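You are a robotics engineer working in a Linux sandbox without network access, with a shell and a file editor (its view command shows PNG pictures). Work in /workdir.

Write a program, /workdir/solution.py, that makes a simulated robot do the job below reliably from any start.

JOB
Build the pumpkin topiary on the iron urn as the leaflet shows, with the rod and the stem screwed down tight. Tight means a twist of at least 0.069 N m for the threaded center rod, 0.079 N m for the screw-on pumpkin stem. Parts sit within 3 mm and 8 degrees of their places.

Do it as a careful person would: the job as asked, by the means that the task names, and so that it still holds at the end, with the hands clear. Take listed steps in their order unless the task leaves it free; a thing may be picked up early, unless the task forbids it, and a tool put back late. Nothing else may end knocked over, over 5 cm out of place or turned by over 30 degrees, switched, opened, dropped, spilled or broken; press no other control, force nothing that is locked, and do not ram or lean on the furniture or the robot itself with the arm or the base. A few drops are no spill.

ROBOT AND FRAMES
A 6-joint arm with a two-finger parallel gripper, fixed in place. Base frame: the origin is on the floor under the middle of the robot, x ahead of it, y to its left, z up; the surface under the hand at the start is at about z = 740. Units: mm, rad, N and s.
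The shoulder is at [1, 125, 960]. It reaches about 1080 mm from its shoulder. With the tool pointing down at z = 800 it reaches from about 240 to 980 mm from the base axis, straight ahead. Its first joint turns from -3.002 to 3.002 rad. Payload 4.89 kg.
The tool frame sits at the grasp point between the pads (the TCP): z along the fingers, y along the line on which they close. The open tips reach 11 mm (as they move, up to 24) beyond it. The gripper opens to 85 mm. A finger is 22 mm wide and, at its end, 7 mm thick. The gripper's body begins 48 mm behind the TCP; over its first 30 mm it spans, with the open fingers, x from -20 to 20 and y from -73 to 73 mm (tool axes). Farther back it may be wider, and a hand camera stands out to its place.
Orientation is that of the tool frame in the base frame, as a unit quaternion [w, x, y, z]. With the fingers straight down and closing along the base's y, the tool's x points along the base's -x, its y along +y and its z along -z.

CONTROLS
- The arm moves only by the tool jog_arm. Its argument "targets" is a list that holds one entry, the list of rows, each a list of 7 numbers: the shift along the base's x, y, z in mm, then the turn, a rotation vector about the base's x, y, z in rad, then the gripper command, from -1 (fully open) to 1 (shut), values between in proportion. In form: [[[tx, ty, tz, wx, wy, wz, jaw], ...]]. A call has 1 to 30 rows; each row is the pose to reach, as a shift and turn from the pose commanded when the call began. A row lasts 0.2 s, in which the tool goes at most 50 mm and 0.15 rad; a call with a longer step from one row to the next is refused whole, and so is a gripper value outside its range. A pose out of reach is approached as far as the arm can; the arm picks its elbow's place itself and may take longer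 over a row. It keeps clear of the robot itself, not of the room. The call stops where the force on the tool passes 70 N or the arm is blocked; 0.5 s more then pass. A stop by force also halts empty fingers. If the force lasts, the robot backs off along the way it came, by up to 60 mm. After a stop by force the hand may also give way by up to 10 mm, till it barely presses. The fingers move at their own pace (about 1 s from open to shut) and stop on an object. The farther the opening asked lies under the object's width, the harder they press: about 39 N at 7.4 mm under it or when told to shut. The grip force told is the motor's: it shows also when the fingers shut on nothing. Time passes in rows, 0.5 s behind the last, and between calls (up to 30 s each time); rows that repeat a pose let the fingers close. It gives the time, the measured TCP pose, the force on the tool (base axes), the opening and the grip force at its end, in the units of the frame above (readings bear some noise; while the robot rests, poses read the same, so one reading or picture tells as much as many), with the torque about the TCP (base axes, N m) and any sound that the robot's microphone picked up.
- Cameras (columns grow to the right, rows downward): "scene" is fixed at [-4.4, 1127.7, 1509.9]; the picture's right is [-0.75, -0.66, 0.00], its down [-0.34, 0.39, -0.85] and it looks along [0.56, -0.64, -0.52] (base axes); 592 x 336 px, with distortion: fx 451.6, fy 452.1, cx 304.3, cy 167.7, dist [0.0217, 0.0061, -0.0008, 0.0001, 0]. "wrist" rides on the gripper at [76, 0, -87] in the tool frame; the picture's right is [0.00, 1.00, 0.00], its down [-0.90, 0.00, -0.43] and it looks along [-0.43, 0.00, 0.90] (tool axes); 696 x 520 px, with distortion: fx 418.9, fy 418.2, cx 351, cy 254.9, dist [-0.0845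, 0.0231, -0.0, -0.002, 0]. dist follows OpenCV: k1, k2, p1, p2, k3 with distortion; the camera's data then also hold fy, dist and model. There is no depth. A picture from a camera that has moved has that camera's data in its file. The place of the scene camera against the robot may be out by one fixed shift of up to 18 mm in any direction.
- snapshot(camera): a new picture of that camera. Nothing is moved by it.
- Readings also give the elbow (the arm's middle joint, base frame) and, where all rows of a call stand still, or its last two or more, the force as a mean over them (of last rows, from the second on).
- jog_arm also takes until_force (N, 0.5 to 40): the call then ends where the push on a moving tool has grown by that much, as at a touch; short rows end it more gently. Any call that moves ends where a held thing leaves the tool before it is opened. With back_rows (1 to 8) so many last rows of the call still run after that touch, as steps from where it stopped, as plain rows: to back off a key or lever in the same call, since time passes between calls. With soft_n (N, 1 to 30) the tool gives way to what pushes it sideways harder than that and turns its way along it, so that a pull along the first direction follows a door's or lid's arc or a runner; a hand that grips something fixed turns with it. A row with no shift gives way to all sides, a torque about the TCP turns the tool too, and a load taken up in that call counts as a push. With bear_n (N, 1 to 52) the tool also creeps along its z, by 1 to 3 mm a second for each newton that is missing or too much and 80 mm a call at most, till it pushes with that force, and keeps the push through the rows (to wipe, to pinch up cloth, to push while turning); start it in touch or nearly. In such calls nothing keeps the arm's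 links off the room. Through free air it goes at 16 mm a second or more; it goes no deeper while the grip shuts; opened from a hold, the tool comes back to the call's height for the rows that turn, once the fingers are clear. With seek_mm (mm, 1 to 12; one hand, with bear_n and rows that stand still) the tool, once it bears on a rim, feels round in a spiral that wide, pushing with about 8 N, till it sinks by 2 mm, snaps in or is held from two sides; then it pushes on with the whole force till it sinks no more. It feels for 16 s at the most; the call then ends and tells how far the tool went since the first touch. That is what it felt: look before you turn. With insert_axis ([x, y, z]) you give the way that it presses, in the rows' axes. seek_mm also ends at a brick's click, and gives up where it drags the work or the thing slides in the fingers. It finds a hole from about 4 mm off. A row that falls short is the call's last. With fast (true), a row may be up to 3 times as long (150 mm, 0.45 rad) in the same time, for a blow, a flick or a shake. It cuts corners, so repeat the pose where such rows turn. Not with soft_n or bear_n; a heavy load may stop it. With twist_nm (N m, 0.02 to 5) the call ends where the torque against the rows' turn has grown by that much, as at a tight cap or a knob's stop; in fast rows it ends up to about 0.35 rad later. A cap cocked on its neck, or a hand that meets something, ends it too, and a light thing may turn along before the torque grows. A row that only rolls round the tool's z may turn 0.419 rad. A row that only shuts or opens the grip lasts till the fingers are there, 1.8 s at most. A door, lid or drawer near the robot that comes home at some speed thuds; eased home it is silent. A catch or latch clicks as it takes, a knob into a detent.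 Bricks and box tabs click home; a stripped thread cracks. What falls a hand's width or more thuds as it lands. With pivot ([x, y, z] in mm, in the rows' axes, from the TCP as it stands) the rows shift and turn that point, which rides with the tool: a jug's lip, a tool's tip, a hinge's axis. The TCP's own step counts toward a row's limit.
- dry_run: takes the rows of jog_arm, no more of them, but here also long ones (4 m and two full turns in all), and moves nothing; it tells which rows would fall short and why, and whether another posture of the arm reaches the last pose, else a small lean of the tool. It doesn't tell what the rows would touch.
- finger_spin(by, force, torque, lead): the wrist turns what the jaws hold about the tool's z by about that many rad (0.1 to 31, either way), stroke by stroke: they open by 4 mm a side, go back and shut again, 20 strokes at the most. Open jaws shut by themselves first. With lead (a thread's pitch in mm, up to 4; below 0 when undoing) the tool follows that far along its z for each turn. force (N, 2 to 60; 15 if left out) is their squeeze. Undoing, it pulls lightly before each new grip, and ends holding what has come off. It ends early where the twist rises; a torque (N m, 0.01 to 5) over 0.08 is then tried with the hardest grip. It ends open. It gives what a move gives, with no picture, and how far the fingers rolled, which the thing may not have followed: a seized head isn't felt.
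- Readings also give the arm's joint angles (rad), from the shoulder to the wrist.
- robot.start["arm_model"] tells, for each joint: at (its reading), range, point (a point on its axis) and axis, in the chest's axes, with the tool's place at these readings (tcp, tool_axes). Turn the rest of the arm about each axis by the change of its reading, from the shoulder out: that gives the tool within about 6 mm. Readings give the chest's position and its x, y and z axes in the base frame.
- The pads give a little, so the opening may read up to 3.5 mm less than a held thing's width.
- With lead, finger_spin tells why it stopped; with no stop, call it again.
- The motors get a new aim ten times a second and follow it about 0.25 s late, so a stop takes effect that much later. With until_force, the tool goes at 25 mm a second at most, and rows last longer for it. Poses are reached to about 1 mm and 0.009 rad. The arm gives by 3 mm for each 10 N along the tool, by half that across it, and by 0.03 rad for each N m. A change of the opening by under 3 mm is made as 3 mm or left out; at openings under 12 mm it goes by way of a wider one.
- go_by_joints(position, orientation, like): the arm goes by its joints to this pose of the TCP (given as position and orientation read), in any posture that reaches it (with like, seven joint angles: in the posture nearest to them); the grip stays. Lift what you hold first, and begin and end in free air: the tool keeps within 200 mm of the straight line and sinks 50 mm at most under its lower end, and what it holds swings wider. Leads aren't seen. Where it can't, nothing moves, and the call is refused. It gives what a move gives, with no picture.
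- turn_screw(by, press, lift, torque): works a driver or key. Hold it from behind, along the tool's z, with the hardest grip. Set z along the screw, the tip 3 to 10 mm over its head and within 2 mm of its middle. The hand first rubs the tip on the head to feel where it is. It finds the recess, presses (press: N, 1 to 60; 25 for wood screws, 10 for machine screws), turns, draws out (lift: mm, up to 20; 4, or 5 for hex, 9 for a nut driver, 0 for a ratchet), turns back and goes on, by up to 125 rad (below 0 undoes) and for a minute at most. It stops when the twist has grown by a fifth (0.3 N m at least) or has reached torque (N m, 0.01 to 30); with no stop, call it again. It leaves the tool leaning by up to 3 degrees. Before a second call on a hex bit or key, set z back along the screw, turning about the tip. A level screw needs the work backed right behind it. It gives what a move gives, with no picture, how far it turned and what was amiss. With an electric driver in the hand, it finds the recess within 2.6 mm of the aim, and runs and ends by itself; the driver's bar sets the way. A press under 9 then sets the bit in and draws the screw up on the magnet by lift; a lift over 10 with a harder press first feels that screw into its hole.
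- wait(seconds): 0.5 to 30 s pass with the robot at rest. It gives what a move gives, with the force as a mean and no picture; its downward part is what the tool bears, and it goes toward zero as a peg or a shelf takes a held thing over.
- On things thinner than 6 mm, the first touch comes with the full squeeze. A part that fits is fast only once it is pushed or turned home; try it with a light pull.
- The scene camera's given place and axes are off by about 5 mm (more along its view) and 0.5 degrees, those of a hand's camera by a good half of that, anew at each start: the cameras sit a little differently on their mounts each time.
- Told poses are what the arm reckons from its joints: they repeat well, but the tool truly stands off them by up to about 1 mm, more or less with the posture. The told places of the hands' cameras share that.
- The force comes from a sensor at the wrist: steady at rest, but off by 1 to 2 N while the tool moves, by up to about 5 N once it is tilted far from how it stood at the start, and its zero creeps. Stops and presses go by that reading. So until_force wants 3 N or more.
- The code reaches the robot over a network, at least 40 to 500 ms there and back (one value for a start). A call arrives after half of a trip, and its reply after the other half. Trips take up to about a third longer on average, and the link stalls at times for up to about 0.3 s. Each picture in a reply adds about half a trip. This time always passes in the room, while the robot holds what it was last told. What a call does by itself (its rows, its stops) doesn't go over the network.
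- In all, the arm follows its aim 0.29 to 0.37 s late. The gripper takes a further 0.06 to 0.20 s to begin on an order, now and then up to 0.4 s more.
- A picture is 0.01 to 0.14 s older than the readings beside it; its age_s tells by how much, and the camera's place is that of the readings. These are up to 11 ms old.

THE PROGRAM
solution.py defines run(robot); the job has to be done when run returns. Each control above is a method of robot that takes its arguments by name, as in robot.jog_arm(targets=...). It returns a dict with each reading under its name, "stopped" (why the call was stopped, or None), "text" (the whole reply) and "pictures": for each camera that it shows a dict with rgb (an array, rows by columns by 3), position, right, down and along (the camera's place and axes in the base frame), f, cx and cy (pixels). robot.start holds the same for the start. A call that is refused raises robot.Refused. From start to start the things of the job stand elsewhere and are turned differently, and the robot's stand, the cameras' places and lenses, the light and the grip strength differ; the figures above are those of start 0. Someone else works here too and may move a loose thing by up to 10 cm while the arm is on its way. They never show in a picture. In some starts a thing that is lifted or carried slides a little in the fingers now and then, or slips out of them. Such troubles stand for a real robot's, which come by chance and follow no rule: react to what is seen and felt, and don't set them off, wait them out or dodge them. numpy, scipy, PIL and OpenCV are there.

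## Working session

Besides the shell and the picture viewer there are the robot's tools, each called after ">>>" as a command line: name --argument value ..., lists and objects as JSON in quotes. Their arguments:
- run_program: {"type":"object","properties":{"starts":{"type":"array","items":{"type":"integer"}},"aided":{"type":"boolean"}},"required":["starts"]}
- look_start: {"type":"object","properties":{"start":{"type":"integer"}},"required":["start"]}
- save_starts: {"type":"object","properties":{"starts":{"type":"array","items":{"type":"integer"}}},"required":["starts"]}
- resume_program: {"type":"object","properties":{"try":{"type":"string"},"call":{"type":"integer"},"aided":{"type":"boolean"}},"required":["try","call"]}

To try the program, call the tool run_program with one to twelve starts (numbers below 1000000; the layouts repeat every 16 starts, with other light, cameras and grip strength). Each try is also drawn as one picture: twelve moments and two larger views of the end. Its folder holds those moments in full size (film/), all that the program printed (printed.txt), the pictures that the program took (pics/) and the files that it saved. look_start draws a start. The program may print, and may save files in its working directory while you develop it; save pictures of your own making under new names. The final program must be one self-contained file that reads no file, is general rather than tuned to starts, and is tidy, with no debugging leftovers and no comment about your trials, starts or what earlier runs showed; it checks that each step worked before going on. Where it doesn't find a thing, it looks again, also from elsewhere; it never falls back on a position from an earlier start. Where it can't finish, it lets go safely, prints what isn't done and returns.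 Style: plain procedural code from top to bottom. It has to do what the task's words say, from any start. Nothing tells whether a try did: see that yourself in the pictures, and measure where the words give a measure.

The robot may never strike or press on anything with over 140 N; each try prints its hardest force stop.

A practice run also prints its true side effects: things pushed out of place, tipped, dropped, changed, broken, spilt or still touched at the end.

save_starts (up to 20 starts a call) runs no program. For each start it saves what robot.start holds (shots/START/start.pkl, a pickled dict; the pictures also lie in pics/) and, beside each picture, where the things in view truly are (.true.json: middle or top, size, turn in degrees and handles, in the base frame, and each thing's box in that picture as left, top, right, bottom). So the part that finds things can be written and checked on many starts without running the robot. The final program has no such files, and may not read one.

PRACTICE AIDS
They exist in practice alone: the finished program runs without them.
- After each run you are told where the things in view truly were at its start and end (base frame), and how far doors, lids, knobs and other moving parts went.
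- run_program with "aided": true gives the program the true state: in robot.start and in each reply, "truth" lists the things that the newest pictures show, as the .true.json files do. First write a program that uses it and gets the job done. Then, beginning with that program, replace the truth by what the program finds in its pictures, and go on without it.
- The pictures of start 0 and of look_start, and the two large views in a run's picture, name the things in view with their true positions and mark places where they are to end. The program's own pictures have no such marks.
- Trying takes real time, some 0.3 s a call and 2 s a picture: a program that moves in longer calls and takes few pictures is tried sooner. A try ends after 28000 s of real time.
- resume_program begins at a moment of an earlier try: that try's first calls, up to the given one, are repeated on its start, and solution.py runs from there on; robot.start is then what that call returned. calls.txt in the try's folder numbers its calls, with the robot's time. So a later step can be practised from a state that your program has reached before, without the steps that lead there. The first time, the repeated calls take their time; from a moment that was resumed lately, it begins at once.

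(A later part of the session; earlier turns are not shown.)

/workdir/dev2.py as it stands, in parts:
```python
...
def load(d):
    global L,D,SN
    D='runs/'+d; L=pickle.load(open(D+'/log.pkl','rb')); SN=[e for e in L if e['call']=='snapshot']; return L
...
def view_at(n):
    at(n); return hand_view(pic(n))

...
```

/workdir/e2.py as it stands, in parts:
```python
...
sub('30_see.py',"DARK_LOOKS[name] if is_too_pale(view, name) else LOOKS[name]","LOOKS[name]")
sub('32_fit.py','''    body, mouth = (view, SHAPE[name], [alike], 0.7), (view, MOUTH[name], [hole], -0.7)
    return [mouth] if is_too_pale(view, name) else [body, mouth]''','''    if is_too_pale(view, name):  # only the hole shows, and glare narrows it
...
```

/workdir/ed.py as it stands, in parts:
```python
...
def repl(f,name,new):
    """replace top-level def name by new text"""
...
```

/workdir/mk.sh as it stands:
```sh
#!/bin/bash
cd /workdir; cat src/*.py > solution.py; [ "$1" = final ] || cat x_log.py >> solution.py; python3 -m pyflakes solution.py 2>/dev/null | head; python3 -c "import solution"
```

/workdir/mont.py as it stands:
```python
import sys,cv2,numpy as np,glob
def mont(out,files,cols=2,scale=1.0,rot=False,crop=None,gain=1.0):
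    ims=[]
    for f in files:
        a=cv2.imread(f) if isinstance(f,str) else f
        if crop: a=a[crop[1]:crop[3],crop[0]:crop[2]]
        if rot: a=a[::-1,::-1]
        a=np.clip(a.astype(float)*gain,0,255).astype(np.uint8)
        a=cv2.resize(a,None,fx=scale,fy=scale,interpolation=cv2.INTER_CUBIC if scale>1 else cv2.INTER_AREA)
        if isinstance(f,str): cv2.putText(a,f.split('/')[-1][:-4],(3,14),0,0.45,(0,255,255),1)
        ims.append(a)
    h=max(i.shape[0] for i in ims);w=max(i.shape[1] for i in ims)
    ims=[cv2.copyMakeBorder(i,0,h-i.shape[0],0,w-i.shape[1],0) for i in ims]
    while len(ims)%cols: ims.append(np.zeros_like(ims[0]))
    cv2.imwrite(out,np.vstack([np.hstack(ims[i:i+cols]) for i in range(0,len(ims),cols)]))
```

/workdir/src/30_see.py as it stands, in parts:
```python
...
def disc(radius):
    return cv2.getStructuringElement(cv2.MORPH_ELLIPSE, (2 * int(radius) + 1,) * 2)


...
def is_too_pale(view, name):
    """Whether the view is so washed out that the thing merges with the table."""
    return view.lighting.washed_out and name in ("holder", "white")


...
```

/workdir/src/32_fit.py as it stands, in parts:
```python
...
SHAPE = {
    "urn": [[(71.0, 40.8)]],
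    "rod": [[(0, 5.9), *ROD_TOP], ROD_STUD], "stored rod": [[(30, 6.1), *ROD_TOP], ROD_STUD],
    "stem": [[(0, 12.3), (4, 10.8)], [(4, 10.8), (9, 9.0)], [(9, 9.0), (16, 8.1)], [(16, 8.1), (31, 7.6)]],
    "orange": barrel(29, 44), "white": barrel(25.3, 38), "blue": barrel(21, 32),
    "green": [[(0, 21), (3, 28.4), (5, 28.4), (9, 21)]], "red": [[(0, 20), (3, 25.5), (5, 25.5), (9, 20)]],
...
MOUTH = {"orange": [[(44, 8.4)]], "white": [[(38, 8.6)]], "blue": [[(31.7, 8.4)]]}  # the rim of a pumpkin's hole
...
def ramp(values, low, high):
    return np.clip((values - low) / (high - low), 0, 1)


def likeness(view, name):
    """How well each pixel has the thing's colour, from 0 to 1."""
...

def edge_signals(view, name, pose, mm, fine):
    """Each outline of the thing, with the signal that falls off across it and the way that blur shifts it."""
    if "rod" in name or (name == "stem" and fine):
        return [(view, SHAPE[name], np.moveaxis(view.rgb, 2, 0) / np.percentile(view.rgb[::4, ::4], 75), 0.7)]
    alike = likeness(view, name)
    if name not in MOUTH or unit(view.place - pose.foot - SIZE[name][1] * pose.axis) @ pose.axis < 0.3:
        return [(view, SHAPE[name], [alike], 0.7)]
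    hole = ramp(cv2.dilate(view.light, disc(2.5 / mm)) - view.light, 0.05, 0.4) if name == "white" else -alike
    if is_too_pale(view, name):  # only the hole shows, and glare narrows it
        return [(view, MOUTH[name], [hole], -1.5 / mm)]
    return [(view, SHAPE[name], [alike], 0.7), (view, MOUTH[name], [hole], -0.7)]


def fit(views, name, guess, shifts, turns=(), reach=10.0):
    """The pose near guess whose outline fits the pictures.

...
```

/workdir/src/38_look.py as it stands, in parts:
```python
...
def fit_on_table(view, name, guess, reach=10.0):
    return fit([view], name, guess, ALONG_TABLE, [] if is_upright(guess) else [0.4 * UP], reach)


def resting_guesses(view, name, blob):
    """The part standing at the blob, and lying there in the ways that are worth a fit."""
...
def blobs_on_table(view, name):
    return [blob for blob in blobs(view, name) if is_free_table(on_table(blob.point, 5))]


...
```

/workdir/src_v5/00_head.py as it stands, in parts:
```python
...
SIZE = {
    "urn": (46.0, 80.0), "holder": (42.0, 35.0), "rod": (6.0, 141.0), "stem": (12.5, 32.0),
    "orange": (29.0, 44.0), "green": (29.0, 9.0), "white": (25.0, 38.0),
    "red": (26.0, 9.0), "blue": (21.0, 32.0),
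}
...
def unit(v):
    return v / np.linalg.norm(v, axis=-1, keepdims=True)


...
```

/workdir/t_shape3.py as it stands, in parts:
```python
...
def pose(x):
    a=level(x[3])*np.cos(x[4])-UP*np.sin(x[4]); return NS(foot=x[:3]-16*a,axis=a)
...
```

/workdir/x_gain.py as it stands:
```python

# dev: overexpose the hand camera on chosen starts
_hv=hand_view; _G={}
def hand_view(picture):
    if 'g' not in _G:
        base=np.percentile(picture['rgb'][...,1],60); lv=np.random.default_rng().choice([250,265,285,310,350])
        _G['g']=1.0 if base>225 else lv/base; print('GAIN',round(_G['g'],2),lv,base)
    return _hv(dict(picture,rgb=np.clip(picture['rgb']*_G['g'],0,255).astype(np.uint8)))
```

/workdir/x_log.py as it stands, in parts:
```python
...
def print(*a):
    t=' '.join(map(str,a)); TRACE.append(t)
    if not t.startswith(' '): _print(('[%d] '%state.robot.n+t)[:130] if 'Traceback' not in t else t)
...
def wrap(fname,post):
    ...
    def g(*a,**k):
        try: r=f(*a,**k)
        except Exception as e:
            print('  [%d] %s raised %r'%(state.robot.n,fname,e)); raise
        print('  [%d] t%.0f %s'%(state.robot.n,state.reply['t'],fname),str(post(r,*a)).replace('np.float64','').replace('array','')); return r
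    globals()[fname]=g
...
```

>>> run_program --starts '[1086,99,100,101,102,103]' --aided true

```text
start 1086: the program ran to its end; ended at 1281 s after 595 calls; force stops 0; side effects: none; picture: runs/053_start1086/film.png
truly, at the start (base frame, mm): cast iron urn middle [660.0, 498.0, 780.0], turned 26.0 degrees; large orange stacking pumpkin middle [634.0, 627.0, 762.0], turned -145.0 degrees; green leaf collar middle [583.0, 271.0, 744.0], turned 88.0 degrees; medium white stacking pumpkin middle [663.0, 381.0, 759.0], turned 46.0 degrees; red leaf collar middle [787.0, 576.0, 744.0], turned 80.0 degrees; small blue stacking pumpkin middle [681.0, 306.0, 756.0], turned -172.0 degrees; threaded center rod middle [786.0, 274.0, 815.0], turned -123.0 degrees; screw-on pumpkin stem middle [579.0, 360.0, 750.0], turned -124.0 degrees
truly, at the end (base frame, mm): cast iron urn middle [660.0, 498.0, 780.0], turned 26.0 degrees; large orange stacking pumpkin middle [535.0, 625.0, 762.0], turned -141.0 degrees; green leaf collar middle [583.0, 271.0, 744.0], turned 88.0 degrees; medium white stacking pumpkin middle [663.0, 381.0, 759.0], turned 46.0 degrees; red leaf collar middle [787.0, 576.0, 744.0], turned 80.0 degrees; small blue stacking pumpkin middle [681.0, 306.0, 756.0], turned -172.0 degrees; threaded center rod middle [660.0, 498.0, 882.0], turned -130.0 degrees; screw-on pumpkin stem middle [579.0, 360.0, 750.0], turned -124.0 degrees
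[4] GAIN 1.0 285 255.0
[168] setback: the orange pumpkin could not be taken
[215] setback: the orange pumpkin could not be taken
[262] setback: the orange pumpkin could not be taken
[309] setback: the orange pumpkin could not be taken
[356] setback: the orange pumpkin could not be taken
[403] setback: the orange pumpkin could not be taken
[450] setback: the orange pumpkin could not be taken
[497] setback: the orange pumpkin could not be taken
[544] setback: the orange pumpkin could not be taken
[591] setback: the orange pumpkin could not be taken
[595] not done: orange pumpkin, green collar, white pumpkin, red collar, blue pumpkin, stem

start 99: the program ran to its end; ended at 758 s after 299 calls; force stops 0; side effects: none; picture: runs/053_start99/film.png
truly, at the start (base frame, mm): cast iron urn middle [511.0, 432.0, 780.0], turned -122.0 degrees; large orange stacking pumpkin middle [622.0, 570.0, 762.0], turned -142.0 degrees; green leaf collar middle [637.0, 172.0, 744.0], turned 16.0 degrees; medium white stacking pumpkin middle [548.0, 270.0, 759.0], turned -80.0 degrees; red leaf collar middle [833.0, 620.0, 744.0], turned 35.0 degrees; small blue stacking pumpkin middle [673.0, 387.0, 756.0], turned -108.0 degrees; threaded center rod middle [689.0, 266.0, 815.0], turned -97.0 degrees; screw-on pumpkin stem middle [531.0, 165.0, 750.0], turned -61.0 degrees; rod holder middle [689.0, 266.0, 757.0], turned -97.0 degrees
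truly, at the end (base frame, mm): cast iron urn middle [511.0, 432.0, 780.0], turned -122.0 degrees; large orange stacking pumpkin middle [511.0, 432.0, 834.0], turned -113.0 degrees; green leaf collar middle [511.0, 431.0, 860.0], turned 36.0 degrees; medium white stacking pumpkin middle [511.0, 431.0, 884.0], turned -85.0 degrees; red leaf collar middle [511.0, 432.0, 907.0], turned 174.0 degrees; small blue stacking pumpkin middle [511.0, 432.0, 928.0], turned -139.0 degrees; screw-on pumpkin stem middle [511.0, 432.0, 960.0], turned -72.0 degrees
[4] GAIN 1.0 250 233.0

start 100: the program ran to its end; ended at 709 s after 315 calls; force stops 0; side effects: none; picture: runs/053_start100/film.png
truly, at the start (base frame, mm): cast iron urn middle [524.0, 262.0, 780.0], turned -111.0 degrees; large orange stacking pumpkin middle [633.0, 563.0, 762.0], turned 40.0 degrees; green leaf collar middle [674.0, -2.0, 744.0], turned 133.0 degrees; medium white stacking pumpkin middle [757.0, 286.0, 759.0], turned -68.0 degrees; red leaf collar middle [675.0, 316.0, 744.0], turned 108.0 degrees; small blue stacking pumpkin middle [611.0, 464.0, 756.0], turned -52.0 degrees; threaded center rod middle [752.0, 132.0, 815.0], turned -110.0 degrees; screw-on pumpkin stem middle [605.0, 111.0, 750.0], turned 89.0 degrees; rod holder middle [752.0, 132.0, 757.0], turned -110.0 degrees; topiary leaflet middle [942.0, 216.0, 873.0], turned -86.0 degrees
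truly, at the end (base frame, mm): cast iron urn middle [524.0, 263.0, 780.0], turned -112.0 degrees; large orange stacking pumpkin middle [525.0, 263.0, 834.0], turned 89.0 degrees; green leaf collar middle [524.0, 263.0, 860.0], turned 122.0 degrees; medium white stacking pumpkin middle [525.0, 262.0, 884.0], turned -123.0 degrees; red leaf collar middle [525.0, 263.0, 907.0], turned 57.0 degrees; small blue stacking pumpkin middle [525.0, 263.0, 928.0], turned 3.0 degrees; screw-on pumpkin stem middle [524.0, 263.0, 960.0], turned -104.0 degrees
[4] GAIN 2.03 350 172.0

start 101: the program ran to its end; ended at 785 s after 332 calls; force stops 0; side effects: none; picture: runs/053_start101/film.png
truly, at the start (base frame, mm): cast iron urn middle [823.0, 343.0, 780.0], turned 171.0 degrees; large orange stacking pumpkin middle [714.0, 529.0, 762.0], turned -99.0 degrees; green leaf collar middle [701.0, 362.0, 744.0], turned -170.0 degrees; medium white stacking pumpkin middle [711.0, 65.0, 759.0], turned -41.0 degrees; red leaf collar middle [638.0, 199.0, 744.0], turned -96.0 degrees; small blue stacking pumpkin middle [728.0, 270.0, 756.0], turned -98.0 degrees; threaded center rod middle [868.0, 174.0, 815.0], turned -91.0 degrees; screw-on pumpkin stem middle [942.0, 240.0, 750.0], turned -77.0 degrees
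truly, at the end (base frame, mm): cast iron urn middle [823.0, 344.0, 780.0], turned 169.0 degrees; large orange stacking pumpkin middle [823.0, 344.0, 834.0], turned -114.0 degrees; green leaf collar middle [823.0, 345.0, 860.0], turned -155.0 degrees; medium white stacking pumpkin middle [823.0, 345.0, 884.0], turned 29.0 degrees; red leaf collar middle [823.0, 344.0, 907.0], turned -18.0 degrees; small blue stacking pumpkin middle [823.0, 344.0, 928.0], turned -84.0 degrees; screw-on pumpkin stem middle [823.0, 344.0, 960.0], turned -162.0 degrees; topiary leaflet middle [1085.0, 335.0, 873.0], turned -91.0 degrees; rod holder middle [868.0, 174.0, 757.0], turned -91.0 degrees
[4] GAIN 1.8 350 194.0
[185] setback: the red collar is not between the pads

start 102: the program ran to its end; ended at 829 s after 348 calls; force stops 0; side effects: none; picture: runs/053_start102/film.png
truly, at the start (base frame, mm): cast iron urn middle [731.0, 350.0, 780.0], turned -70.0 degrees; large orange stacking pumpkin middle [838.0, 493.0, 762.0], turned -175.0 degrees; green leaf collar middle [802.0, -8.0, 744.0], turned 21.0 degrees; medium white stacking pumpkin middle [617.0, 219.0, 759.0], turned 131.0 degrees; red leaf collar middle [743.0, 499.0, 744.0], turned -34.0 degrees; small blue stacking pumpkin middle [653.0, 472.0, 756.0], turned 163.0 degrees; threaded center rod middle [713.0, 92.0, 815.0], turned -111.0 degrees; screw-on pumpkin stem middle [853.0, 320.0, 750.0], turned 21.0 degrees
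truly, at the end (base frame, mm): cast iron urn middle [731.0, 349.0, 780.0], turned -71.0 degrees; large orange stacking pumpkin middle [731.0, 350.0, 834.0], turned -165.0 degrees; green leaf collar middle [731.0, 349.0, 860.0], turned 50.0 degrees; medium white stacking pumpkin middle [731.0, 349.0, 884.0], turned 175.0 degrees; red leaf collar middle [731.0, 349.0, 907.0], turned -71.0 degrees; small blue stacking pumpkin middle [732.0, 349.0, 928.0], turned 149.0 degrees; screw-on pumpkin stem middle [731.0, 349.0, 960.0], turned 161.0 degrees; topiary leaflet middle [995.0, 268.0, 873.0], turned -90.0 degrees
[4] GAIN 2.09 310 148.0

start 103: the program ran to its end; ended at 833 s after 329 calls; force stops 0; side effects: none; picture: runs/053_start103/film.png
truly, at the start (base frame, mm): cast iron urn middle [647.0, 196.0, 780.0], turned -159.0 degrees; large orange stacking pumpkin middle [811.0, 337.0, 762.0], turned -76.0 degrees; green leaf collar middle [640.0, 379.0, 744.0], turned 10.0 degrees; medium white stacking pumpkin middle [819.0, 573.0, 759.0], turned -123.0 degrees; red leaf collar middle [866.0, 433.0, 744.0], turned -138.0 degrees; small blue stacking pumpkin middle [710.0, 596.0, 756.0], turned 115.0 degrees; threaded center rod middle [803.0, 190.0, 815.0], turned -83.0 degrees; screw-on pumpkin stem middle [897.0, 349.0, 750.0], turned 22.0 degrees
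truly, at the end (base frame, mm): cast iron urn middle [647.0, 197.0, 780.0], turned -160.0 degrees; large orange stacking pumpkin middle [647.0, 197.0, 834.0], turned -125.0 degrees; green leaf collar middle [647.0, 197.0, 860.0], turned -25.0 degrees; medium white stacking pumpkin middle [647.0, 197.0, 884.0], turned 97.0 degrees; red leaf collar middle [647.0, 197.0, 907.0], turned -53.0 degrees; small blue stacking pumpkin middle [647.0, 197.0, 928.0], turned -175.0 degrees; screw-on pumpkin stem middle [647.0, 197.0, 960.0], turned 17.0 degrees; rod holder middle [803.0, 190.0, 757.0], turned -83.0 degrees
[5] GAIN 2.0 350 175.0
```

```bash
cd /workdir && sed -n '/mount (.rod/,$p' runs/053_start1086/trace.txt | head -12 | cut -c1-220; cat > t_w5.py <<'E'
exec(open('dev2.py').read())
load('053_start1086')
S=[e for e in SN if e['stack'][-2]=='sight_again'][1:5]
ims=[]
for e in S:
    v=view_at(e['n']); B=blobs_on_table(v,'orange'); print(e['n'],[(b.point,round(b.size,2),round(b.around,2)) for b in B], [(p.foot,p.axis,round(p.match,2),round(p.seen,2)) for b in B for p in [fit_on_table(v,'orange',g) for g in resting_guesses(v,'orange',b)]])
    ims+=[v.rgb[200:520,170:530,::-1].astype(np.uint8), np.dstack([likeness(v,'orange')[200:520,170:530]*255]*3).astype(np.uint8)]
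mont('w1.png',ims,4,1.1)
E
python3 t_w5.py | sed 's/np.float64//g; s/array//g'
```

```text
  [124] t295 mount ('rod', (37.86529229433598), '==========')
  [128] t303 sight_again ('orange', (([634.84, 627.18, 770.  ]), ([0.68, 0.55, 0.49]), (0.7096774193548387), 'err [0.84 0.18 8.  ] tilt 0'))
  [128] t303 take ('orange', False, 'h-10 t57', 80.0, None)
  [132] t311 sight_again ('orange', (([634.24, 626.6 , 762.  ]), ([0., 0., 1.]), (0.9976635514018692), 'err [ 0.24 -0.4   0.  ] tilt 0'))
  [132] t311 take ('orange', False, 'h-141 t10', 80.0, None)
  [136] t319 sight_again ('orange', (([634.48, 627.44, 770.  ]), ([0.66, 0.57, 0.49]), (0.7195121951219512), 'err [0.48 0.44 8.  ] tilt 0'))
  [136] t319 take ('orange', False, 'h-10 t57', 80.0, None)
  [140] t328 sight_again ('orange', (([634.17, 626.43, 762.  ]), ([0., 0., 1.]), (0.9930232558139536), 'err [ 0.17 -0.57  0.  ] tilt 0'))
  [140] t328 take ('orange', False, 'h-139 t10', 80.0, None)
  [144] t336 sight_again ('orange', (([634.68, 627.48, 770.  ]), ([0.66, 0.57, 0.49]), (0.728744939271255), 'err [0.68 0.48 8.  ] tilt 0'))
  [144] t336 take ('orange', False, 'h-10 t57', 80.0, None)
  [148] t344 sight_again ('orange', (([633.88, 626.68, 762.  ]), ([0., 0., 1.]), (0.9883720930232558), 'err [-0.12 -0.32  0.  ] tilt 0'))
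128 [(([633.54, 626.64, 762.  ]), (1.07), (1.0)), (([766.96, 581.55, 762.  ]), (0.56), (1.0))] [(([634.64, 626.37, 740.  ]), ([0., 0., 1.]), (0.44), (1.0)), (([619.94, 615.07, 759.26]), ([0.68, 0.55, 0.49]), (0.71), (1.0)), (([782.21, 577.09, 740.  ]), ([0., 0., 1.]), (0.17), (1.0)), (([770.71, 558.04, 769.  ]), ([0.24, 0.97, 0.  ]), (0.41), (1.0))]
132 [(([634.92, 627.33, 762.  ]), (1.11), (1.0))] [(([634.24, 626.6 , 740.  ]), ([0., 0., 1.]), (1.0), (1.0)), (([645.81, 613.13, 759.26]), ([-0.64,  0.6 ,  0.49]), (0.4), (1.0))]
136 [(([633.21, 626.69, 762.  ]), (1.07), (1.0)), (([766.81, 581.77, 762.  ]), (0.57), (1.0))] [(([634.3 , 626.49, 740.  ]), ([0., 0., 1.]), (0.44), (1.0)), (([619.98, 614.85, 759.26]), ([0.66, 0.57, 0.49]), (0.72), (1.0)), (([781.83, 577.36, 740.  ]), ([0., 0., 1.]), (0.18), (1.0)), (([769.92, 558.37, 769.  ]), ([0.26, 0.97, 0.  ]), (0.41), (1.0))]
140 [(([634.81, 627.19, 762.  ]), (1.1), (1.0))] [(([634.17, 626.43, 740.  ]), ([0., 0., 1.]), (0.99), (1.0)), (([643.03, 610.36, 759.26]), ([-0.5 ,  0.71,  0.49]), (0.39), (1.0))]
```

View /workdir/w1.png

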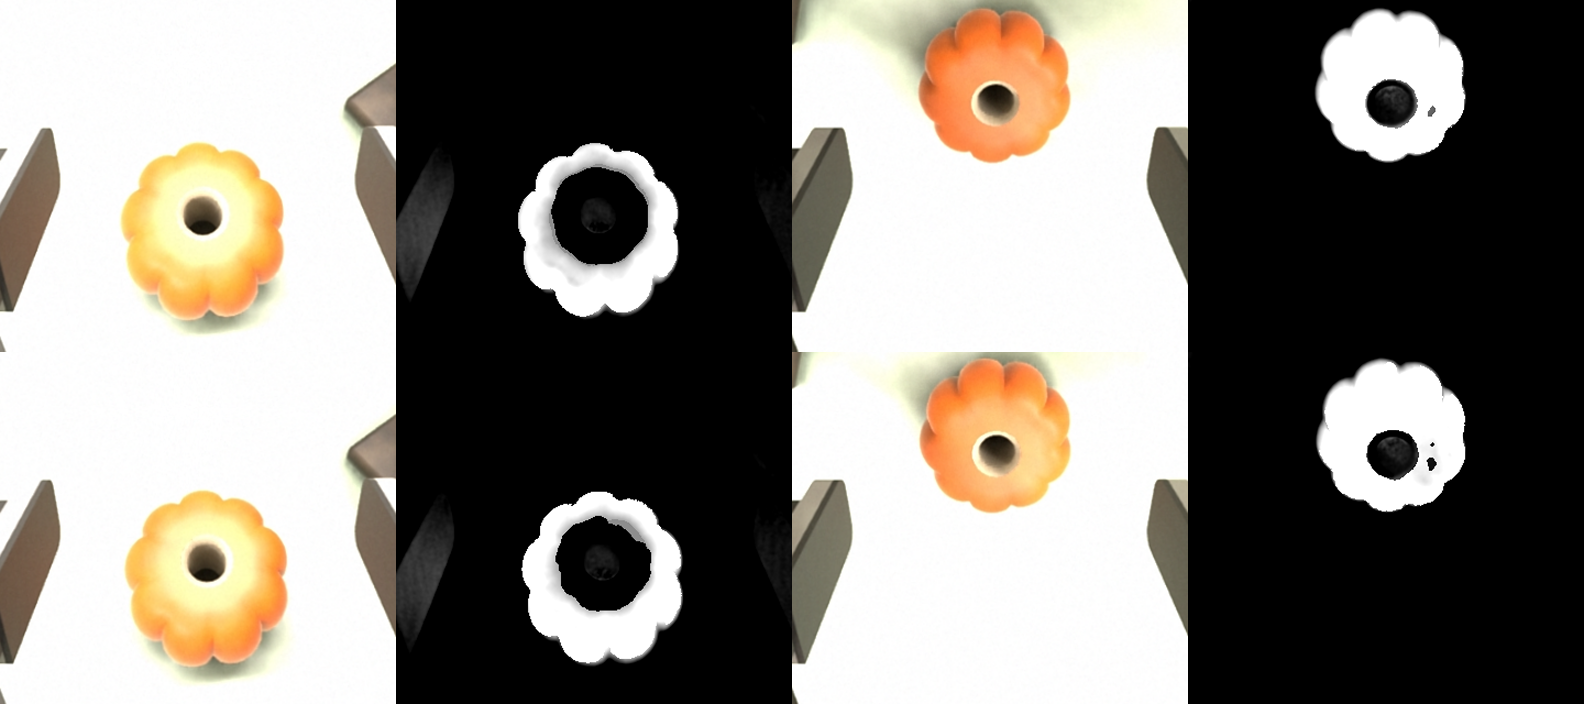

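```bash
cd /workdir && PYTHONPATH=. python3 - <<'E'
from ed import *
repl('32_fit.py','edge_signals','''
def edge_signals(view, name, pose, mm, fine):
    """Each outline of the thing, with the signal that falls off across it and the way that blur shifts it."""
    if "rod" in name or (name == "stem" and fine):
        return [(view, SHAPE[name], np.moveaxis(view.rgb, 2, 0) / np.percentile(view.rgb[::4, ::4], 75), 0.7)]
    alike, glare = likeness(view, name), view.lighting.washed_out
    body = (view, SHAPE[name], [alike], 0.7)
    if name not in MOUTH or unit(view.place - pose.foot - SIZE[name][1] * pose.axis) @ pose.axis < 0.3:
        return [body]
    if name != "white" and not glare:
        return [body, (view, MOUTH[name], [-alike], -0.7)]
    dark = ramp(cv2.dilate(view.light, disc(2.5 / mm)) - view.light, 0.05, 0.4)
    mouth = (view, MOUTH[name], [dark], -1.5 / mm if glare else -0.7)
    return [mouth] if is_too_pale(view, name) else [body, mouth]
''')
E
python3 t_w5.py | sed 's/np.float64//g; s/array//g' | cut -c1-330;  python3 t_exp2.py '[0,270,300,350]' 'runs/043_start10[0-5]'
```

```text
128 [(([633.54, 626.64, 762.  ]), (1.07), (1.0)), (([766.96, 581.55, 762.  ]), (0.56), (1.0))] [(([634.5 , 626.44, 740.  ]), ([0., 0., 1.]), (0.89), (1.0)), (([619.94, 615.07, 759.26]), ([0.68, 0.55, 0.49]), (0.71), (1.0)), (([782.54, 576.94, 740.  ]), ([0., 0., 1.]), (0.17), (1.0)), (([770.71, 558.04, 769.  ]), ([0.24, 0.97, 0.
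132 [(([634.92, 627.33, 762.  ]), (1.11), (1.0))] [(([634.37, 626.52, 740.  ]), ([0., 0., 1.]), (0.84), (1.0)), (([643.71, 611.02, 759.26]), ([-0.53,  0.69,  0.49]), (0.65), (1.0))]
136 [(([633.21, 626.69, 762.  ]), (1.07), (1.0)), (([766.81, 581.77, 762.  ]), (0.57), (1.0))] [(([634.18, 626.59, 740.  ]), ([0., 0., 1.]), (0.89), (1.0)), (([619.98, 614.85, 759.26]), ([0.66, 0.57, 0.49]), (0.72), (1.0)), (([782.17, 577.21, 740.  ]), ([0., 0., 1.]), (0.17), (1.0)), (([769.92, 558.37, 769.  ]), ([0.26, 0.97, 0.
140 [(([634.81, 627.19, 762.  ]), (1.1), (1.0))] [(([634.18, 626.46, 740.  ]), ([0., 0., 1.]), (0.91), (1.0)), (([643.12, 610.43, 759.26]), ([-0.5 ,  0.71,  0.49]), (0.64), (1.0))]
0 
270 leaf 0(0)/6; sea rod 3(5)/5; sea white 2(6)/6; sig orange 9(10)/10
300 hold blue 5(5)/6; leaf 0(0)/6; sea rod 3(5)/5; sea white 2(6)/6; sig orange 9(10)/10
350 hold blue 5(5)/6; leaf 0(0)/6; sea green 7(8)/8; sea orange 5(5)/6; sea rod 3(5)/5; sea stem 10(12)/12; sea urn 11(12)/12; sea white 2(6)/6; sig green 7(8)/8; sig red 6(7)/7; sig stem 7(8)/8
```

```bash
cd /workdir && python3 t_w3.py '[300]' 'runs/043_start10[0-5]' blue,orange | sed 's/np.float64//g; s/array//g; s/|.*//' | grep -v sea
```

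```text
start100 300 117 sig orange (([ 0.66, -0.22,  0.  ]), (0.95), (1.0)) 
start100 300 125 hold orange [ 0.2  -1.03 -0.36]
start100 300 200 sig blue (([0.57, 0.42, 0.  ]), (0.93), (1.0)) 
start100 300 208 hold blue [0.11 0.39 3.7 ]
start101 300 119 sig orange (([ 0.7 , -0.34,  0.  ]), (0.93), (0.88)) 
start101 300 122 sig orange (([ 0.81, -0.46,  0.  ]), (0.96), (1.0)) 
start101 300 131 hold orange [-0.19  0.11  0.71]
start101 300 207 sig blue (([0.16, 0.48, 0.  ]), (0.93), (1.0)) 
start101 300 215 hold blue [-0.39  0.82  1.38]
start102 300 108 sig orange (([-0.11,  0.69,  0.  ]), (0.91), (1.0)) 
start102 300 111 sig orange (([-0.29,  0.85,  0.  ]), (0.93), (1.0)) 
start102 300 119 hold orange [-0.11 -0.18 -0.89]
start102 300 185 sig blue (([-0.36, -0.04,  0.  ]), (0.9), (1.0)) 
start102 300 193 hold blue [ 0.57 -0.46  0.78]
start103 300 110 sig orange (([0.07, 0.31, 0.  ]), (0.92), (1.0)) 
start103 300 118 hold orange [ 0.05 -0.87 -0.03]
start103 300 186 sig blue (([-0.27, -0.03,  0.  ]), (0.94), (1.0)) 
start103 300 189 sig blue (([-0.05, -0.42,  0.  ]), (0.97), (1.0)) 
start103 300 198 hold blue [ 0.07 -0.33 -0.39]
start104 300 119 sig orange (([-0.92,  1.49,  0.  ]), (0.93), (1.0)) 
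start104 300 122 sig orange (([-1.01,  1.41,  0.  ]), (0.95), (1.0)) 
start104 300 131 hold orange [-0.84  1.11  1.41]
start104 300 206 sig blue (([-0.57,  1.5 ,  0.  ]), (0.88), (1.0)) 
start104 300 209 sig blue (([-0.54,  1.35,  0.  ]), (0.91), (1.0)) 
start104 300 217 hold blue [-1.42  0.97 -0.96]
start105 300 144 sig orange None 
start105 300 147 sig orange (([ 0.14, -0.59,  0.  ]), (0.92), (1.0)) 
start105 300 155 hold orange [-0.09  0.63 -1.47]
start105 300 223 sig blue (([-0.21, -0.21,  0.  ]), (0.91), (1.0)) 
start105 300 231 hold blue [ 0.49 -0.12 -0.67]
```

```bash
cd /workdir && ./mk.sh && cat x_gain.py >> solution.py; for r in 052_start1149 052_start1020 053_start101; do echo == $r; grep -B6 -A5 "^setback" runs/$r/trace.txt | cut -c1-210; done
```

```text
== 052_start1149
     foot over seat [0.19 0.06 0.05]
  [166] t421 find_urn ((0.4), ([679.4, 434.7, 740. ]), 'err [0.4 0.7 0. ] tilt 0')
  [166] t421 mount ('white', 0.0, '==========')
  [169] t426 sight_again ('red', (([838.62, 596.7 , 744.5 ]), ([0., 0., 1.]), (1.0), 'err [-0.38 -0.3   0.5 ] tilt 0'))
  [172] take raised Setback('the red collar is not between the pads')
  [172] mount raised Setback('the red collar is not between the pads')
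setback: the red collar is not between the pads
  [180] t446 search (['red'], ([838.62, 596.7 , 740.  ]))
  [180] t446 sight_again ('red', None)
  [180] t446 take ('red', False, 'h95 t46', 74.0, None)
  [183] t451 sight_again ('red', (([831.44, 541.22, 744.5 ]), ([0., 0., 1.]), (1.0), 'err [-0.56  0.22  0.5 ] tilt 0'))
  [187] t460 take ('red', True, 'h75 t41', 51.6, (([-12.17,   0.  ,  21.99]), ([ 0.65,  0.  , -0.76])))
== 052_start1020
  [109] t281 creep ((37.68), -0.02, (0.11666666666666668))
  [111] t284 mount ('rod', (37.873322287043344), '==========')
  [115] t292 sight_again ('orange', (([ 696.7 , -721.48,  762.  ]), ([0., 0., 1.]), (0.9801762114537445), 'err [-0.3  -0.48  0.  ] tilt 0'))
      [119] t300 stopped in row 4: the held thing left the tool [697.5, -716.1, 826.1] F [-3.4, -3.2, 2.0] T 0.43
  [119] take raised Setback('the orange pumpkin did not come up')
  [119] mount raised Setback('the orange pumpkin did not come up')
setback: the orange pumpkin did not come up
     foot over seat [294.2    2.17 -11.7 ]
  [124] t308 find_urn ((0.7), ([ 402.88, -723.58,  740.  ]), 'err [-1.12  0.42  0.  ] tilt 0')
  [129] t318 search (['orange'], ([ 697.41, -720.4 ,  740.  ]))
  [134] t332 sight_again ('orange', (([ 697.96, -721.38,  762.  ]), ([0., 0., 1.]), (0.9721030042918455), 'err [-0.04 -0.38  0.  ] tilt 0'))
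  [138] t342 take ('orange', True, 'h-105 t57', 56.4, (([-19.42,   0.  ,  18.62]), ([ 0.84,  0.  , -0.54])))
--
  [178] t416 mount ('green', 0.0, '==========')
  [181] t421 sight_again ('white', (([  85.39, -827.35,  759.  ]), ([0., 0., 1.]), (0.9760765550239234), 'err [-0.61  0.65  0.  ] tilt 0'))
  [181] t421 take ('white', False, 'h-160 t-20', 71.2, None)
  [184] t426 sight_again ('white', (([  84.88, -828.55,  759.  ]), ([0., 0., 1.]), (0.9973404255319149), 'err [-1.12 -0.55  0.  ] tilt 0'))
  [187] take raised Setback('the white pumpkin is not between the pads')
  [187] mount raised Setback('the white pumpkin is not between the pads')
setback: the white pumpkin is not between the pads
  [195] t445 search (['white'], ([  84.88, -828.55,  740.  ]))
  [195] t445 sight_again ('white', None)
  [195] t445 take ('white', False, 'h175 t41', 72.4, None)
  [198] t449 sight_again ('white', (([  80.72, -919.08,  759.  ]), ([0., 0., 1.]), (0.9894179894179894), 'err [-1.28 -0.08  0.  ] tilt 0'))
  [202] t458 take ('white', True, 'h-165 t41', 49.6, (([-12.16,  -0.  ,  22.68]), ([ 0.66,  0.  , -0.76])))
== 053_start101
     foot over seat [ 0.05  0.42 -0.66]
  [179] t424 find_urn ((0.2), ([823.31, 344.01, 740.  ]), 'err [0.31 1.01 0.  ] tilt 0')
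  [179] t424 mount ('white', 0.0, '==========')
  [182] t429 sight_again ('red', (([638.32, 199.23, 744.5 ]), ([0., 0., 1.]), (1.0), 'err [0.32 0.23 0.5 ] tilt 0'))
  [185] take raised Setback('the red collar is not between the pads')
  [185] mount raised Setback('the red collar is not between the pads')
setback: the red collar is not between the pads
  [191] t445 sight_again ('red', (([624.07, 126.19, 744.5 ]), ([0., 0., 1.]), (1.0), 'err [0.07 0.19 0.5 ] tilt 0'))
  [191] t445 take ('red', False, 'h-100 t41', 73.6, None)
  [194] t448 sight_again ('red', (([624.08, 126.17, 744.5 ]), ([0., 0., 1.]), (1.0), 'err [0.08 0.17 0.5 ] tilt 0'))
  [198] t457 take ('red', True, 'h-110 t41', 51.2, (([-12.59,   0.  ,  22.19]), ([ 0.66, -0.  , -0.75])))
  [201] t463 find_urn ((0.7), ([823.58, 344.18, 740.  ]), 'err [0.58 1.18 0.  ] tilt 0')
```

>>> run_program --starts '[1086,104,105]' --aided true

```text
start 1086: the program ran to its end; ended at 966 s after 456 calls; force stops 0; side effects: none; picture: runs/054_start1086/film.png
truly, at the start (base frame, mm): cast iron urn middle [660.0, 498.0, 780.0], turned 26.0 degrees; large orange stacking pumpkin middle [634.0, 627.0, 762.0], turned -145.0 degrees; green leaf collar middle [583.0, 271.0, 744.0], turned 88.0 degrees; medium white stacking pumpkin middle [663.0, 381.0, 759.0], turned 46.0 degrees; red leaf collar middle [787.0, 576.0, 744.0], turned 80.0 degrees; small blue stacking pumpkin middle [681.0, 306.0, 756.0], turned -172.0 degrees; threaded center rod middle [786.0, 274.0, 815.0], turned -123.0 degrees; screw-on pumpkin stem middle [579.0, 360.0, 750.0], turned -124.0 degrees
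truly, at the end (base frame, mm): cast iron urn middle [660.0, 498.0, 780.0], turned 26.0 degrees; large orange stacking pumpkin middle [659.0, 499.0, 834.0], turned -156.0 degrees; green leaf collar middle [659.0, 499.0, 860.0], turned 143.0 degrees; medium white stacking pumpkin middle [660.0, 498.0, 884.0], turned 25.0 degrees; red leaf collar middle [660.0, 498.0, 907.0], turned 114.0 degrees; small blue stacking pumpkin middle [659.0, 499.0, 928.0], turned -139.0 degrees; screw-on pumpkin stem middle [660.0, 498.0, 960.0], turned 135.0 degrees
[4] GAIN 1.0 250 255.0
[44] setback: stopped on the way (stopped in row 5: the held thing left the tool; the commanded pose is now the measured one)
[131] setback: the center rod can't be mounted in this grip
[133] setback: the center rod can't be mounted in this grip
[135] setback: the center rod can't be mounted in this grip
[137] setback: the center rod can't be mounted in this grip
[275] setback: the orange pumpkin is not on the rod

start 104: the program ran to its end; ended at 768 s after 350 calls; force stops 0; side effects: none; picture: runs/054_start104/film.png
truly, at the start (base frame, mm): cast iron urn middle [541.0, 303.0, 780.0], turned -65.0 degrees; large orange stacking pumpkin middle [857.0, 665.0, 762.0], turned 163.0 degrees; green leaf collar middle [491.0, 181.0, 744.0], turned 110.0 degrees; medium white stacking pumpkin middle [706.0, 130.0, 759.0], turned -18.0 degrees; red leaf collar middle [748.0, 607.0, 744.0], turned 128.0 degrees; small blue stacking pumpkin middle [566.0, 428.0, 756.0], turned 65.0 degrees; threaded center rod middle [800.0, 388.0, 815.0], turned -101.0 degrees; screw-on pumpkin stem middle [800.0, 238.0, 750.0], turned 94.0 degrees
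truly, at the end (base frame, mm): cast iron urn middle [541.0, 303.0, 780.0], turned -65.0 degrees; large orange stacking pumpkin middle [541.0, 303.0, 834.0], turned -67.0 degrees; green leaf collar middle [542.0, 302.0, 860.0], turned 71.0 degrees; medium white stacking pumpkin middle [541.0, 302.0, 884.0], turned 16.0 degrees; red leaf collar middle [542.0, 303.0, 907.0], turned -128.0 degrees; small blue stacking pumpkin middle [541.0, 303.0, 928.0], turned 94.0 degrees; screw-on pumpkin stem middle [541.0, 303.0, 960.0], turned -88.0 degrees
[4] GAIN 1.82 285 157.0
[166] setback: the green collar is not between the pads

start 105: the program ran to its end; ended at 971 s after 457 calls; force stops 0; side effects: none; picture: runs/054_start105/film.png
truly, at the start (base frame, mm): cast iron urn middle [755.0, 549.0, 780.0], turned 85.0 degrees; large orange stacking pumpkin middle [866.0, 630.0, 762.0], turned 122.0 degrees; green leaf collar middle [734.0, 342.0, 744.0], turned -99.0 degrees; medium white stacking pumpkin middle [906.0, 399.0, 759.0], turned -149.0 degrees; red leaf collar middle [615.0, 614.0, 744.0], turned -62.0 degrees; small blue stacking pumpkin middle [561.0, 469.0, 756.0], turned 22.0 degrees; threaded center rod middle [869.0, 283.0, 815.0], turned -65.0 degrees; screw-on pumpkin stem middle [618.0, 348.0, 750.0], turned -154.0 degrees; rod holder middle [869.0, 283.0, 757.0], turned -65.0 degrees
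truly, at the end (base frame, mm): cast iron urn middle [754.0, 548.0, 780.0], turned 85.0 degrees; large orange stacking pumpkin middle [755.0, 548.0, 834.0], turned 177.0 degrees; green leaf collar middle [754.0, 547.0, 860.0], turned -119.0 degrees; medium white stacking pumpkin middle [754.0, 548.0, 884.0], turned -149.0 degrees; red leaf collar middle [755.0, 549.0, 907.0], turned -92.0 degrees; small blue stacking pumpkin middle [755.0, 549.0, 928.0], turned -41.0 degrees; screw-on pumpkin stem middle [754.0, 548.0, 960.0], turned 135.0 degrees
[4] GAIN 2.07 350 169.0
```

```bash
cd /workdir && awk '/^setback: stopped on the way/{p=1} p{print} /mount \(.rod/{exit}' runs/054_start1086/trace.txt | grep -v "creep\|TOUCH\|twist\|raised" | cut -c1-200 | head -40; echo; grep -v "creep\|TOUCH\|twist\|check_hold\|find_urn\|foot over" runs/054_start105/trace.txt | cut -c1-150 | head -50
```

```text
setback: stopped on the way (stopped in row 5: the held thing left the tool; the commanded pose is now the measured one)
     foot over seat [  98.18 -122.85   28.  ]
  [57] t98 sight_fallen_rod (3, (([775.29, 422.37, 746.  ]), ([ 0.04,  1.  , -0.  ]), (0.0), 'err [-0.71  1.37  0.  ] tilt 90'))
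  [66] t116 sight_fallen_rod (3, (([775.86, 422.47, 746.  ]), ([0.04, 1.  , 0.  ]), (0.0), 'err [-0.14  1.47  0.  ] tilt 90'))
  [71] t128 sight_again ('rod', (([775.84, 421.67, 746.  ]), ([0.04, 1.  , 0.  ]), (0.9466666666666667), 'err [-0.16  0.67  0.  ] tilt 90'))
  [75] t135 take ('rod', True, 'h88 t10', 11.6, (([-104.14,   -0.  ,    3.75]), ([0.99, 0.  , 0.17])))
     foot over seat [-120.27  -13.13  -65.41]
  [81] t150 put_down h135 t10
  [90] t163 sight_fallen_rod (3, (([489.55, 535.46, 746.  ]), ([-0.7 ,  0.71, -0.  ]), (0.0), 'err [-0.45  0.46  0.  ] tilt 90'))
  [100] t183 sight_fallen_rod (3, None)
  [110] t203 sight_fallen_rod (3, (([489.12, 536.25, 746.  ]), ([-0.7 ,  0.71,  0.  ]), (0.0), 'err [-0.88  1.25  0.  ] tilt 90'))
  [120] t225 sight_fallen_rod (3, (([489.45, 535.68, 746.  ]), ([-0.7 ,  0.71, -0.  ]), (0.0), 'err [-0.55  0.68  0.  ] tilt 90'))
  [123] t228 sight_again ('rod', (([489.75, 535.35, 746.  ]), ([-0.7 ,  0.71,  0.  ]), (0.9585987261146497), 'err [-0.25  0.35  0.  ] tilt 90'))
  [127] t236 take ('rod', True, 'h-45 t41', 11.6, (([69.79, -0.  , 88.77]), ([-0.76,  0.  , -0.65])))
  [131] t246 find_urn ((0.3), ([659.83, 498.21, 740.  ]), 'err [-0.17  0.21  0.  ] tilt 0')
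  [131] t246 check_hold ((8.1), ([ 5.25, -0.51, -6.12]), ([-0.81,  0.01, -0.58]), 'err [-1.53  0.97  1.09] tilt 31')
setback: the center rod can't be mounted in this grip
setback: the center rod can't be mounted in this grip
setback: the center rod can't be mounted in this grip
setback: the center rod can't be mounted in this grip
     foot over seat [-150.87  -31.14  -67.29]
  [145] t276 put_down h-75 t36
  [155] t294 sight_fallen_rod (3, (([489.55, 532.84, 746.  ]), ([-0.26,  0.96,  0.  ]), (0.0), 'err [-1.45 -2.16  0.  ] tilt 90'))
  [164] t313 sight_fallen_rod (3, (([489.58, 535.64, 746.  ]), ([-0.27,  0.96, -0.  ]), (0.0), 'err [-1.42  0.64  0.  ] tilt 90'))
  [167] t318 sight_again ('rod', (([490.54, 535.44, 746.  ]), ([-0.27,  0.96,  0.  ]), (0.8575949367088608), 'err [-0.46  0.44  0.  ] tilt 90'))
  [171] t326 take ('rod', True, 'h-74 t41', 11.6, (([70.22, -0.  , 89.76]), ([-0.75,  0.  , -0.66])))
  [174] t334 find_urn ((0.1), ([659.78, 498.18, 740.  ]), 'err [-0.22  0.18  0.  ] tilt 0')
  [174] t334 check_hold ((5.5), ([ 4.07, -0.02, -3.72]), ([-0.79,  0.  , -0.61]), 'err [-1.24  0.54  0.19] tilt 31')
  [176] t337 check_hold ((7.7), ([-0.2 ,  0.05,  2.64]), ([-0.74,  0.  , -0.67]), 'err [ 0.49 -0.11 -0.87] tilt 4')
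  [178] t339 check_hold ((1.6), ([0.28, 0.08, 1.13]), ([-0.77,  0.  , -0.64]), 'err [ 2.57 -0.69 -0.42] tilt 1')
  [180] t341 check_hold ((0.6), ([ 0.21, -0.05,  0.54]), ([-0.76,  0.  , -0.66]), 'err [ 0.34  0.24 -0.32] tilt 2')
  [181] t343 carry_over ('rod', 'h165 t-49')
     foot over seat [ 0.12 -0.81  6.07]
  [189] t356 choose_stroke [ 15.   0. 330.]
  [193] t367 find_urn ((0.5), ([659.84, 498.42, 740.  ]), 'err [-0.16  0.42  0.  ] tilt 0')
      [245] t534 stopped in row 8: the torque grew by the amount asked [660.0, 498.6, 928.0] F [1.1, 0.1, 0.0] T -0.08
  [254] t544 mount ('rod', (37.61476306589132), '==========')

GAIN 2.07 350 169.0
  [21] t35 search (['urn', 'holder', 'rod', 'stem', 'orange', 'green', 'white', 'red', 'blue'], ([730.69, 428.73, 740.  ]))
  [21] t35 survey {'urn': [758.0, 551.0, 740.0], 'orange': [870.0, 633.0, 740.0], 'green': [736.0, 343.0, 740.0], 'red': [616.0, 616.0, 740.0], 'blue'
  [36] t63 calibrate (([   1.89,  -28.31, -107.09,    0.46,   -0.02,    1.25]), ([754.97, 548.96, 740.  ]), 'err [-0.03 -0.04  0.  ] tilt 0')
  [39] t68 sight_again ('rod', (([868.56, 281.97, 815.5 ]), ([0., 0., 1.]), (0.8910891089108911), 'err [-0.44 -1.03  0.5 ] tilt 0'))
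  [43] t77 take ('rod', True, 'h-105 t10', 12.0, (([-17.79,  -0.  , 114.24]), ([ 0.17,  0.  , -0.99])))
  [49] t89 carry_over ('rod', 'h5 t10')
  [57] t104 choose_stroke [300.  -6. 190.]
      [129] t323 stopped in row 4: the torque grew by the amount asked [754.5, 548.4, 926.5] F [-1.2, -0.3, 0.3] T -0.11
  [137] t333 mount ('rod', (37.81372827386424), '==========')
  [142] t345 sight_again ('orange', (([866.29, 630.49, 762.  ]), ([0., 0., 1.]), (0.9030837004405287), 'err [0.29 0.49 0.  ] tilt 0'))
  [146] t354 take ('orange', True, 'h70 t35', 57.1, (([-12.51,  -0.  ,  24.08]), ([ 0.57, -0.  , -0.82])))
  [153] t372 put_down h135 t35
  [156] t377 sight_again ('orange', (([669.94, 444.82, 762.  ]), ([0., 0., 1.]), (0.9218106995884774), 'err [-0.06 -0.18  0.  ] tilt 0'))
  [160] t387 take ('orange', True, 'h95 t57', 57.6, (([-18.13,  -0.  ,  18.73]), ([ 0.84, -0.  , -0.54])))
  [165] t395 carry_over ('orange', 'h85 t56')
  [172] t411 mount ('orange', 0.0, '==========')
  [175] t415 sight_again ('green', (([733.05, 341.76, 744.5 ]), ([0., 0., 1.]), (1.0), 'err [-0.95 -0.24  0.5 ] tilt 0'))
  [179] t424 take ('green', True, 'h95 t41', 57.1, (([-12.54,  -0.  ,  20.77]), ([ 0.66, -0.  , -0.75])))
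  [184] t431 carry_over ('green', 'h75 t41')
  [190] t445 mount ('green', 0.0, '==========')
  [198] t460 search (['white'], ([908.45, 401.89, 740.  ]))
  [198] t460 sight_again ('white', None)
  [198] t460 take ('white', False, 'h-20 t41', 72.7, None)
  [203] t472 sight_again ('white', (([821.42, 442.94, 759.  ]), ([0., 0., 1.]), (1.0), 'err [-0.58  0.94  0.  ] tilt 0'))
  [207] t480 take ('white', True, 'h110 t41', 49.2, (([-12.47,  -0.  ,  22.28]), ([ 0.66,  0.  , -0.75])))
  [212] t488 carry_over ('white', 'h110 t41')
  [218] t501 mount ('white', 0.0, '==========')
  [221] t505 sight_again ('red', (([614.43, 614.37, 744.5 ]), ([0., 0., 1.]), (1.0), 'err [-0.57  0.37  0.5 ] tilt 0'))
  [225] t514 take ('red', True, 'h85 t41', 51.1, (([-12.85,  -0.  ,  22.06]), ([ 0.65, -0.  , -0.76])))
  [230] t522 carry_over ('red', 'h55 t41')
  [236] t533 mount ('red', 0.0, '==========')
  [241] t545 sight_again ('blue', (([559.79, 468.82, 756.  ]), ([0., 0., 1.]), (0.873015873015873), 'err [-1.21 -0.18  0.  ] tilt 0'))
  [241] t545 take ('blue', False, 'h-38 t-20', 64.1, None)
  [245] t554 sight_again ('blue', (([560.14, 468.94, 756.  ]), ([0., 0., 1.]), (0.8837845228329232), 'err [-0.86 -0.06  0.  ] tilt 0'))
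  [249] t562 take ('blue', True, 'h145 t41', 41.5, (([-12.46,   0.  ,  24.16]), ([ 0.66, -0.  , -0.75])))
  [256] t572 carry_over ('blue', 'h85 t40')
  [262] t583 mount ('blue', 0.0, '==========')
  [266] t590 sight_again ('stem', (([619.19, 348.25, 750.1 ]), ([-0.85,  0.51, -0.14]), (1.0), 'err [1.19 0.25 0.1 ] tilt 98'))
  [270] t598 take ('stem', True, 'h149 t-42', 16.8, (([-15.31,   0.  ,  33.75]), ([ 0.83, -0.  , -0.56])))
  [277] t615 carry_over ('stem', 'h-0 t56')
  [285] t630 choose_stroke [285. -12. 150.]
      [296] t655 stopped in row 6: the torque grew by the amount asked [753.4, 545.1, 986.3] F [2.4, -0.6, 0.3] T -0.03
      [305] t671 stopped in row 15: the torque grew by the amount asked [751.6, 550.0, 986.0] F [-0.3, -0.3, -0.1] T -0.02
      [316] t688 stopped in row 3: the torque grew by the amount asked [753.9, 545.5, 986.8] F [0.6, 0.1, 0.4] T -0.04
      [325] t704 stopped in row 15: the torque grew by the amount asked [751.5, 549.4, 986.3] F [1.6, 0.6, 0.0] T -0.01
      [360] t790 stopped in row 16: the torque grew by the amount asked [751.8, 548.1, 984.2] F [2.3, 0.4, 0.5] T -0.06
      [397] t846 stopped in row 11: the torque grew by the amount asked [751.6, 546.7, 983.6] F [0.5, -0.4, 0.6] T -0.02
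      [417] t888 stopped in row 3: the torque grew by the amount asked [754.8, 545.2, 983.1] F [0.6, 0.0, 1.8] T -0.06
      [444] t956 stopped in row 13: the torque grew by the amount asked [752.6, 546.1, 981.9] F [1.2, -0.4, 0.0] T -0.13
```

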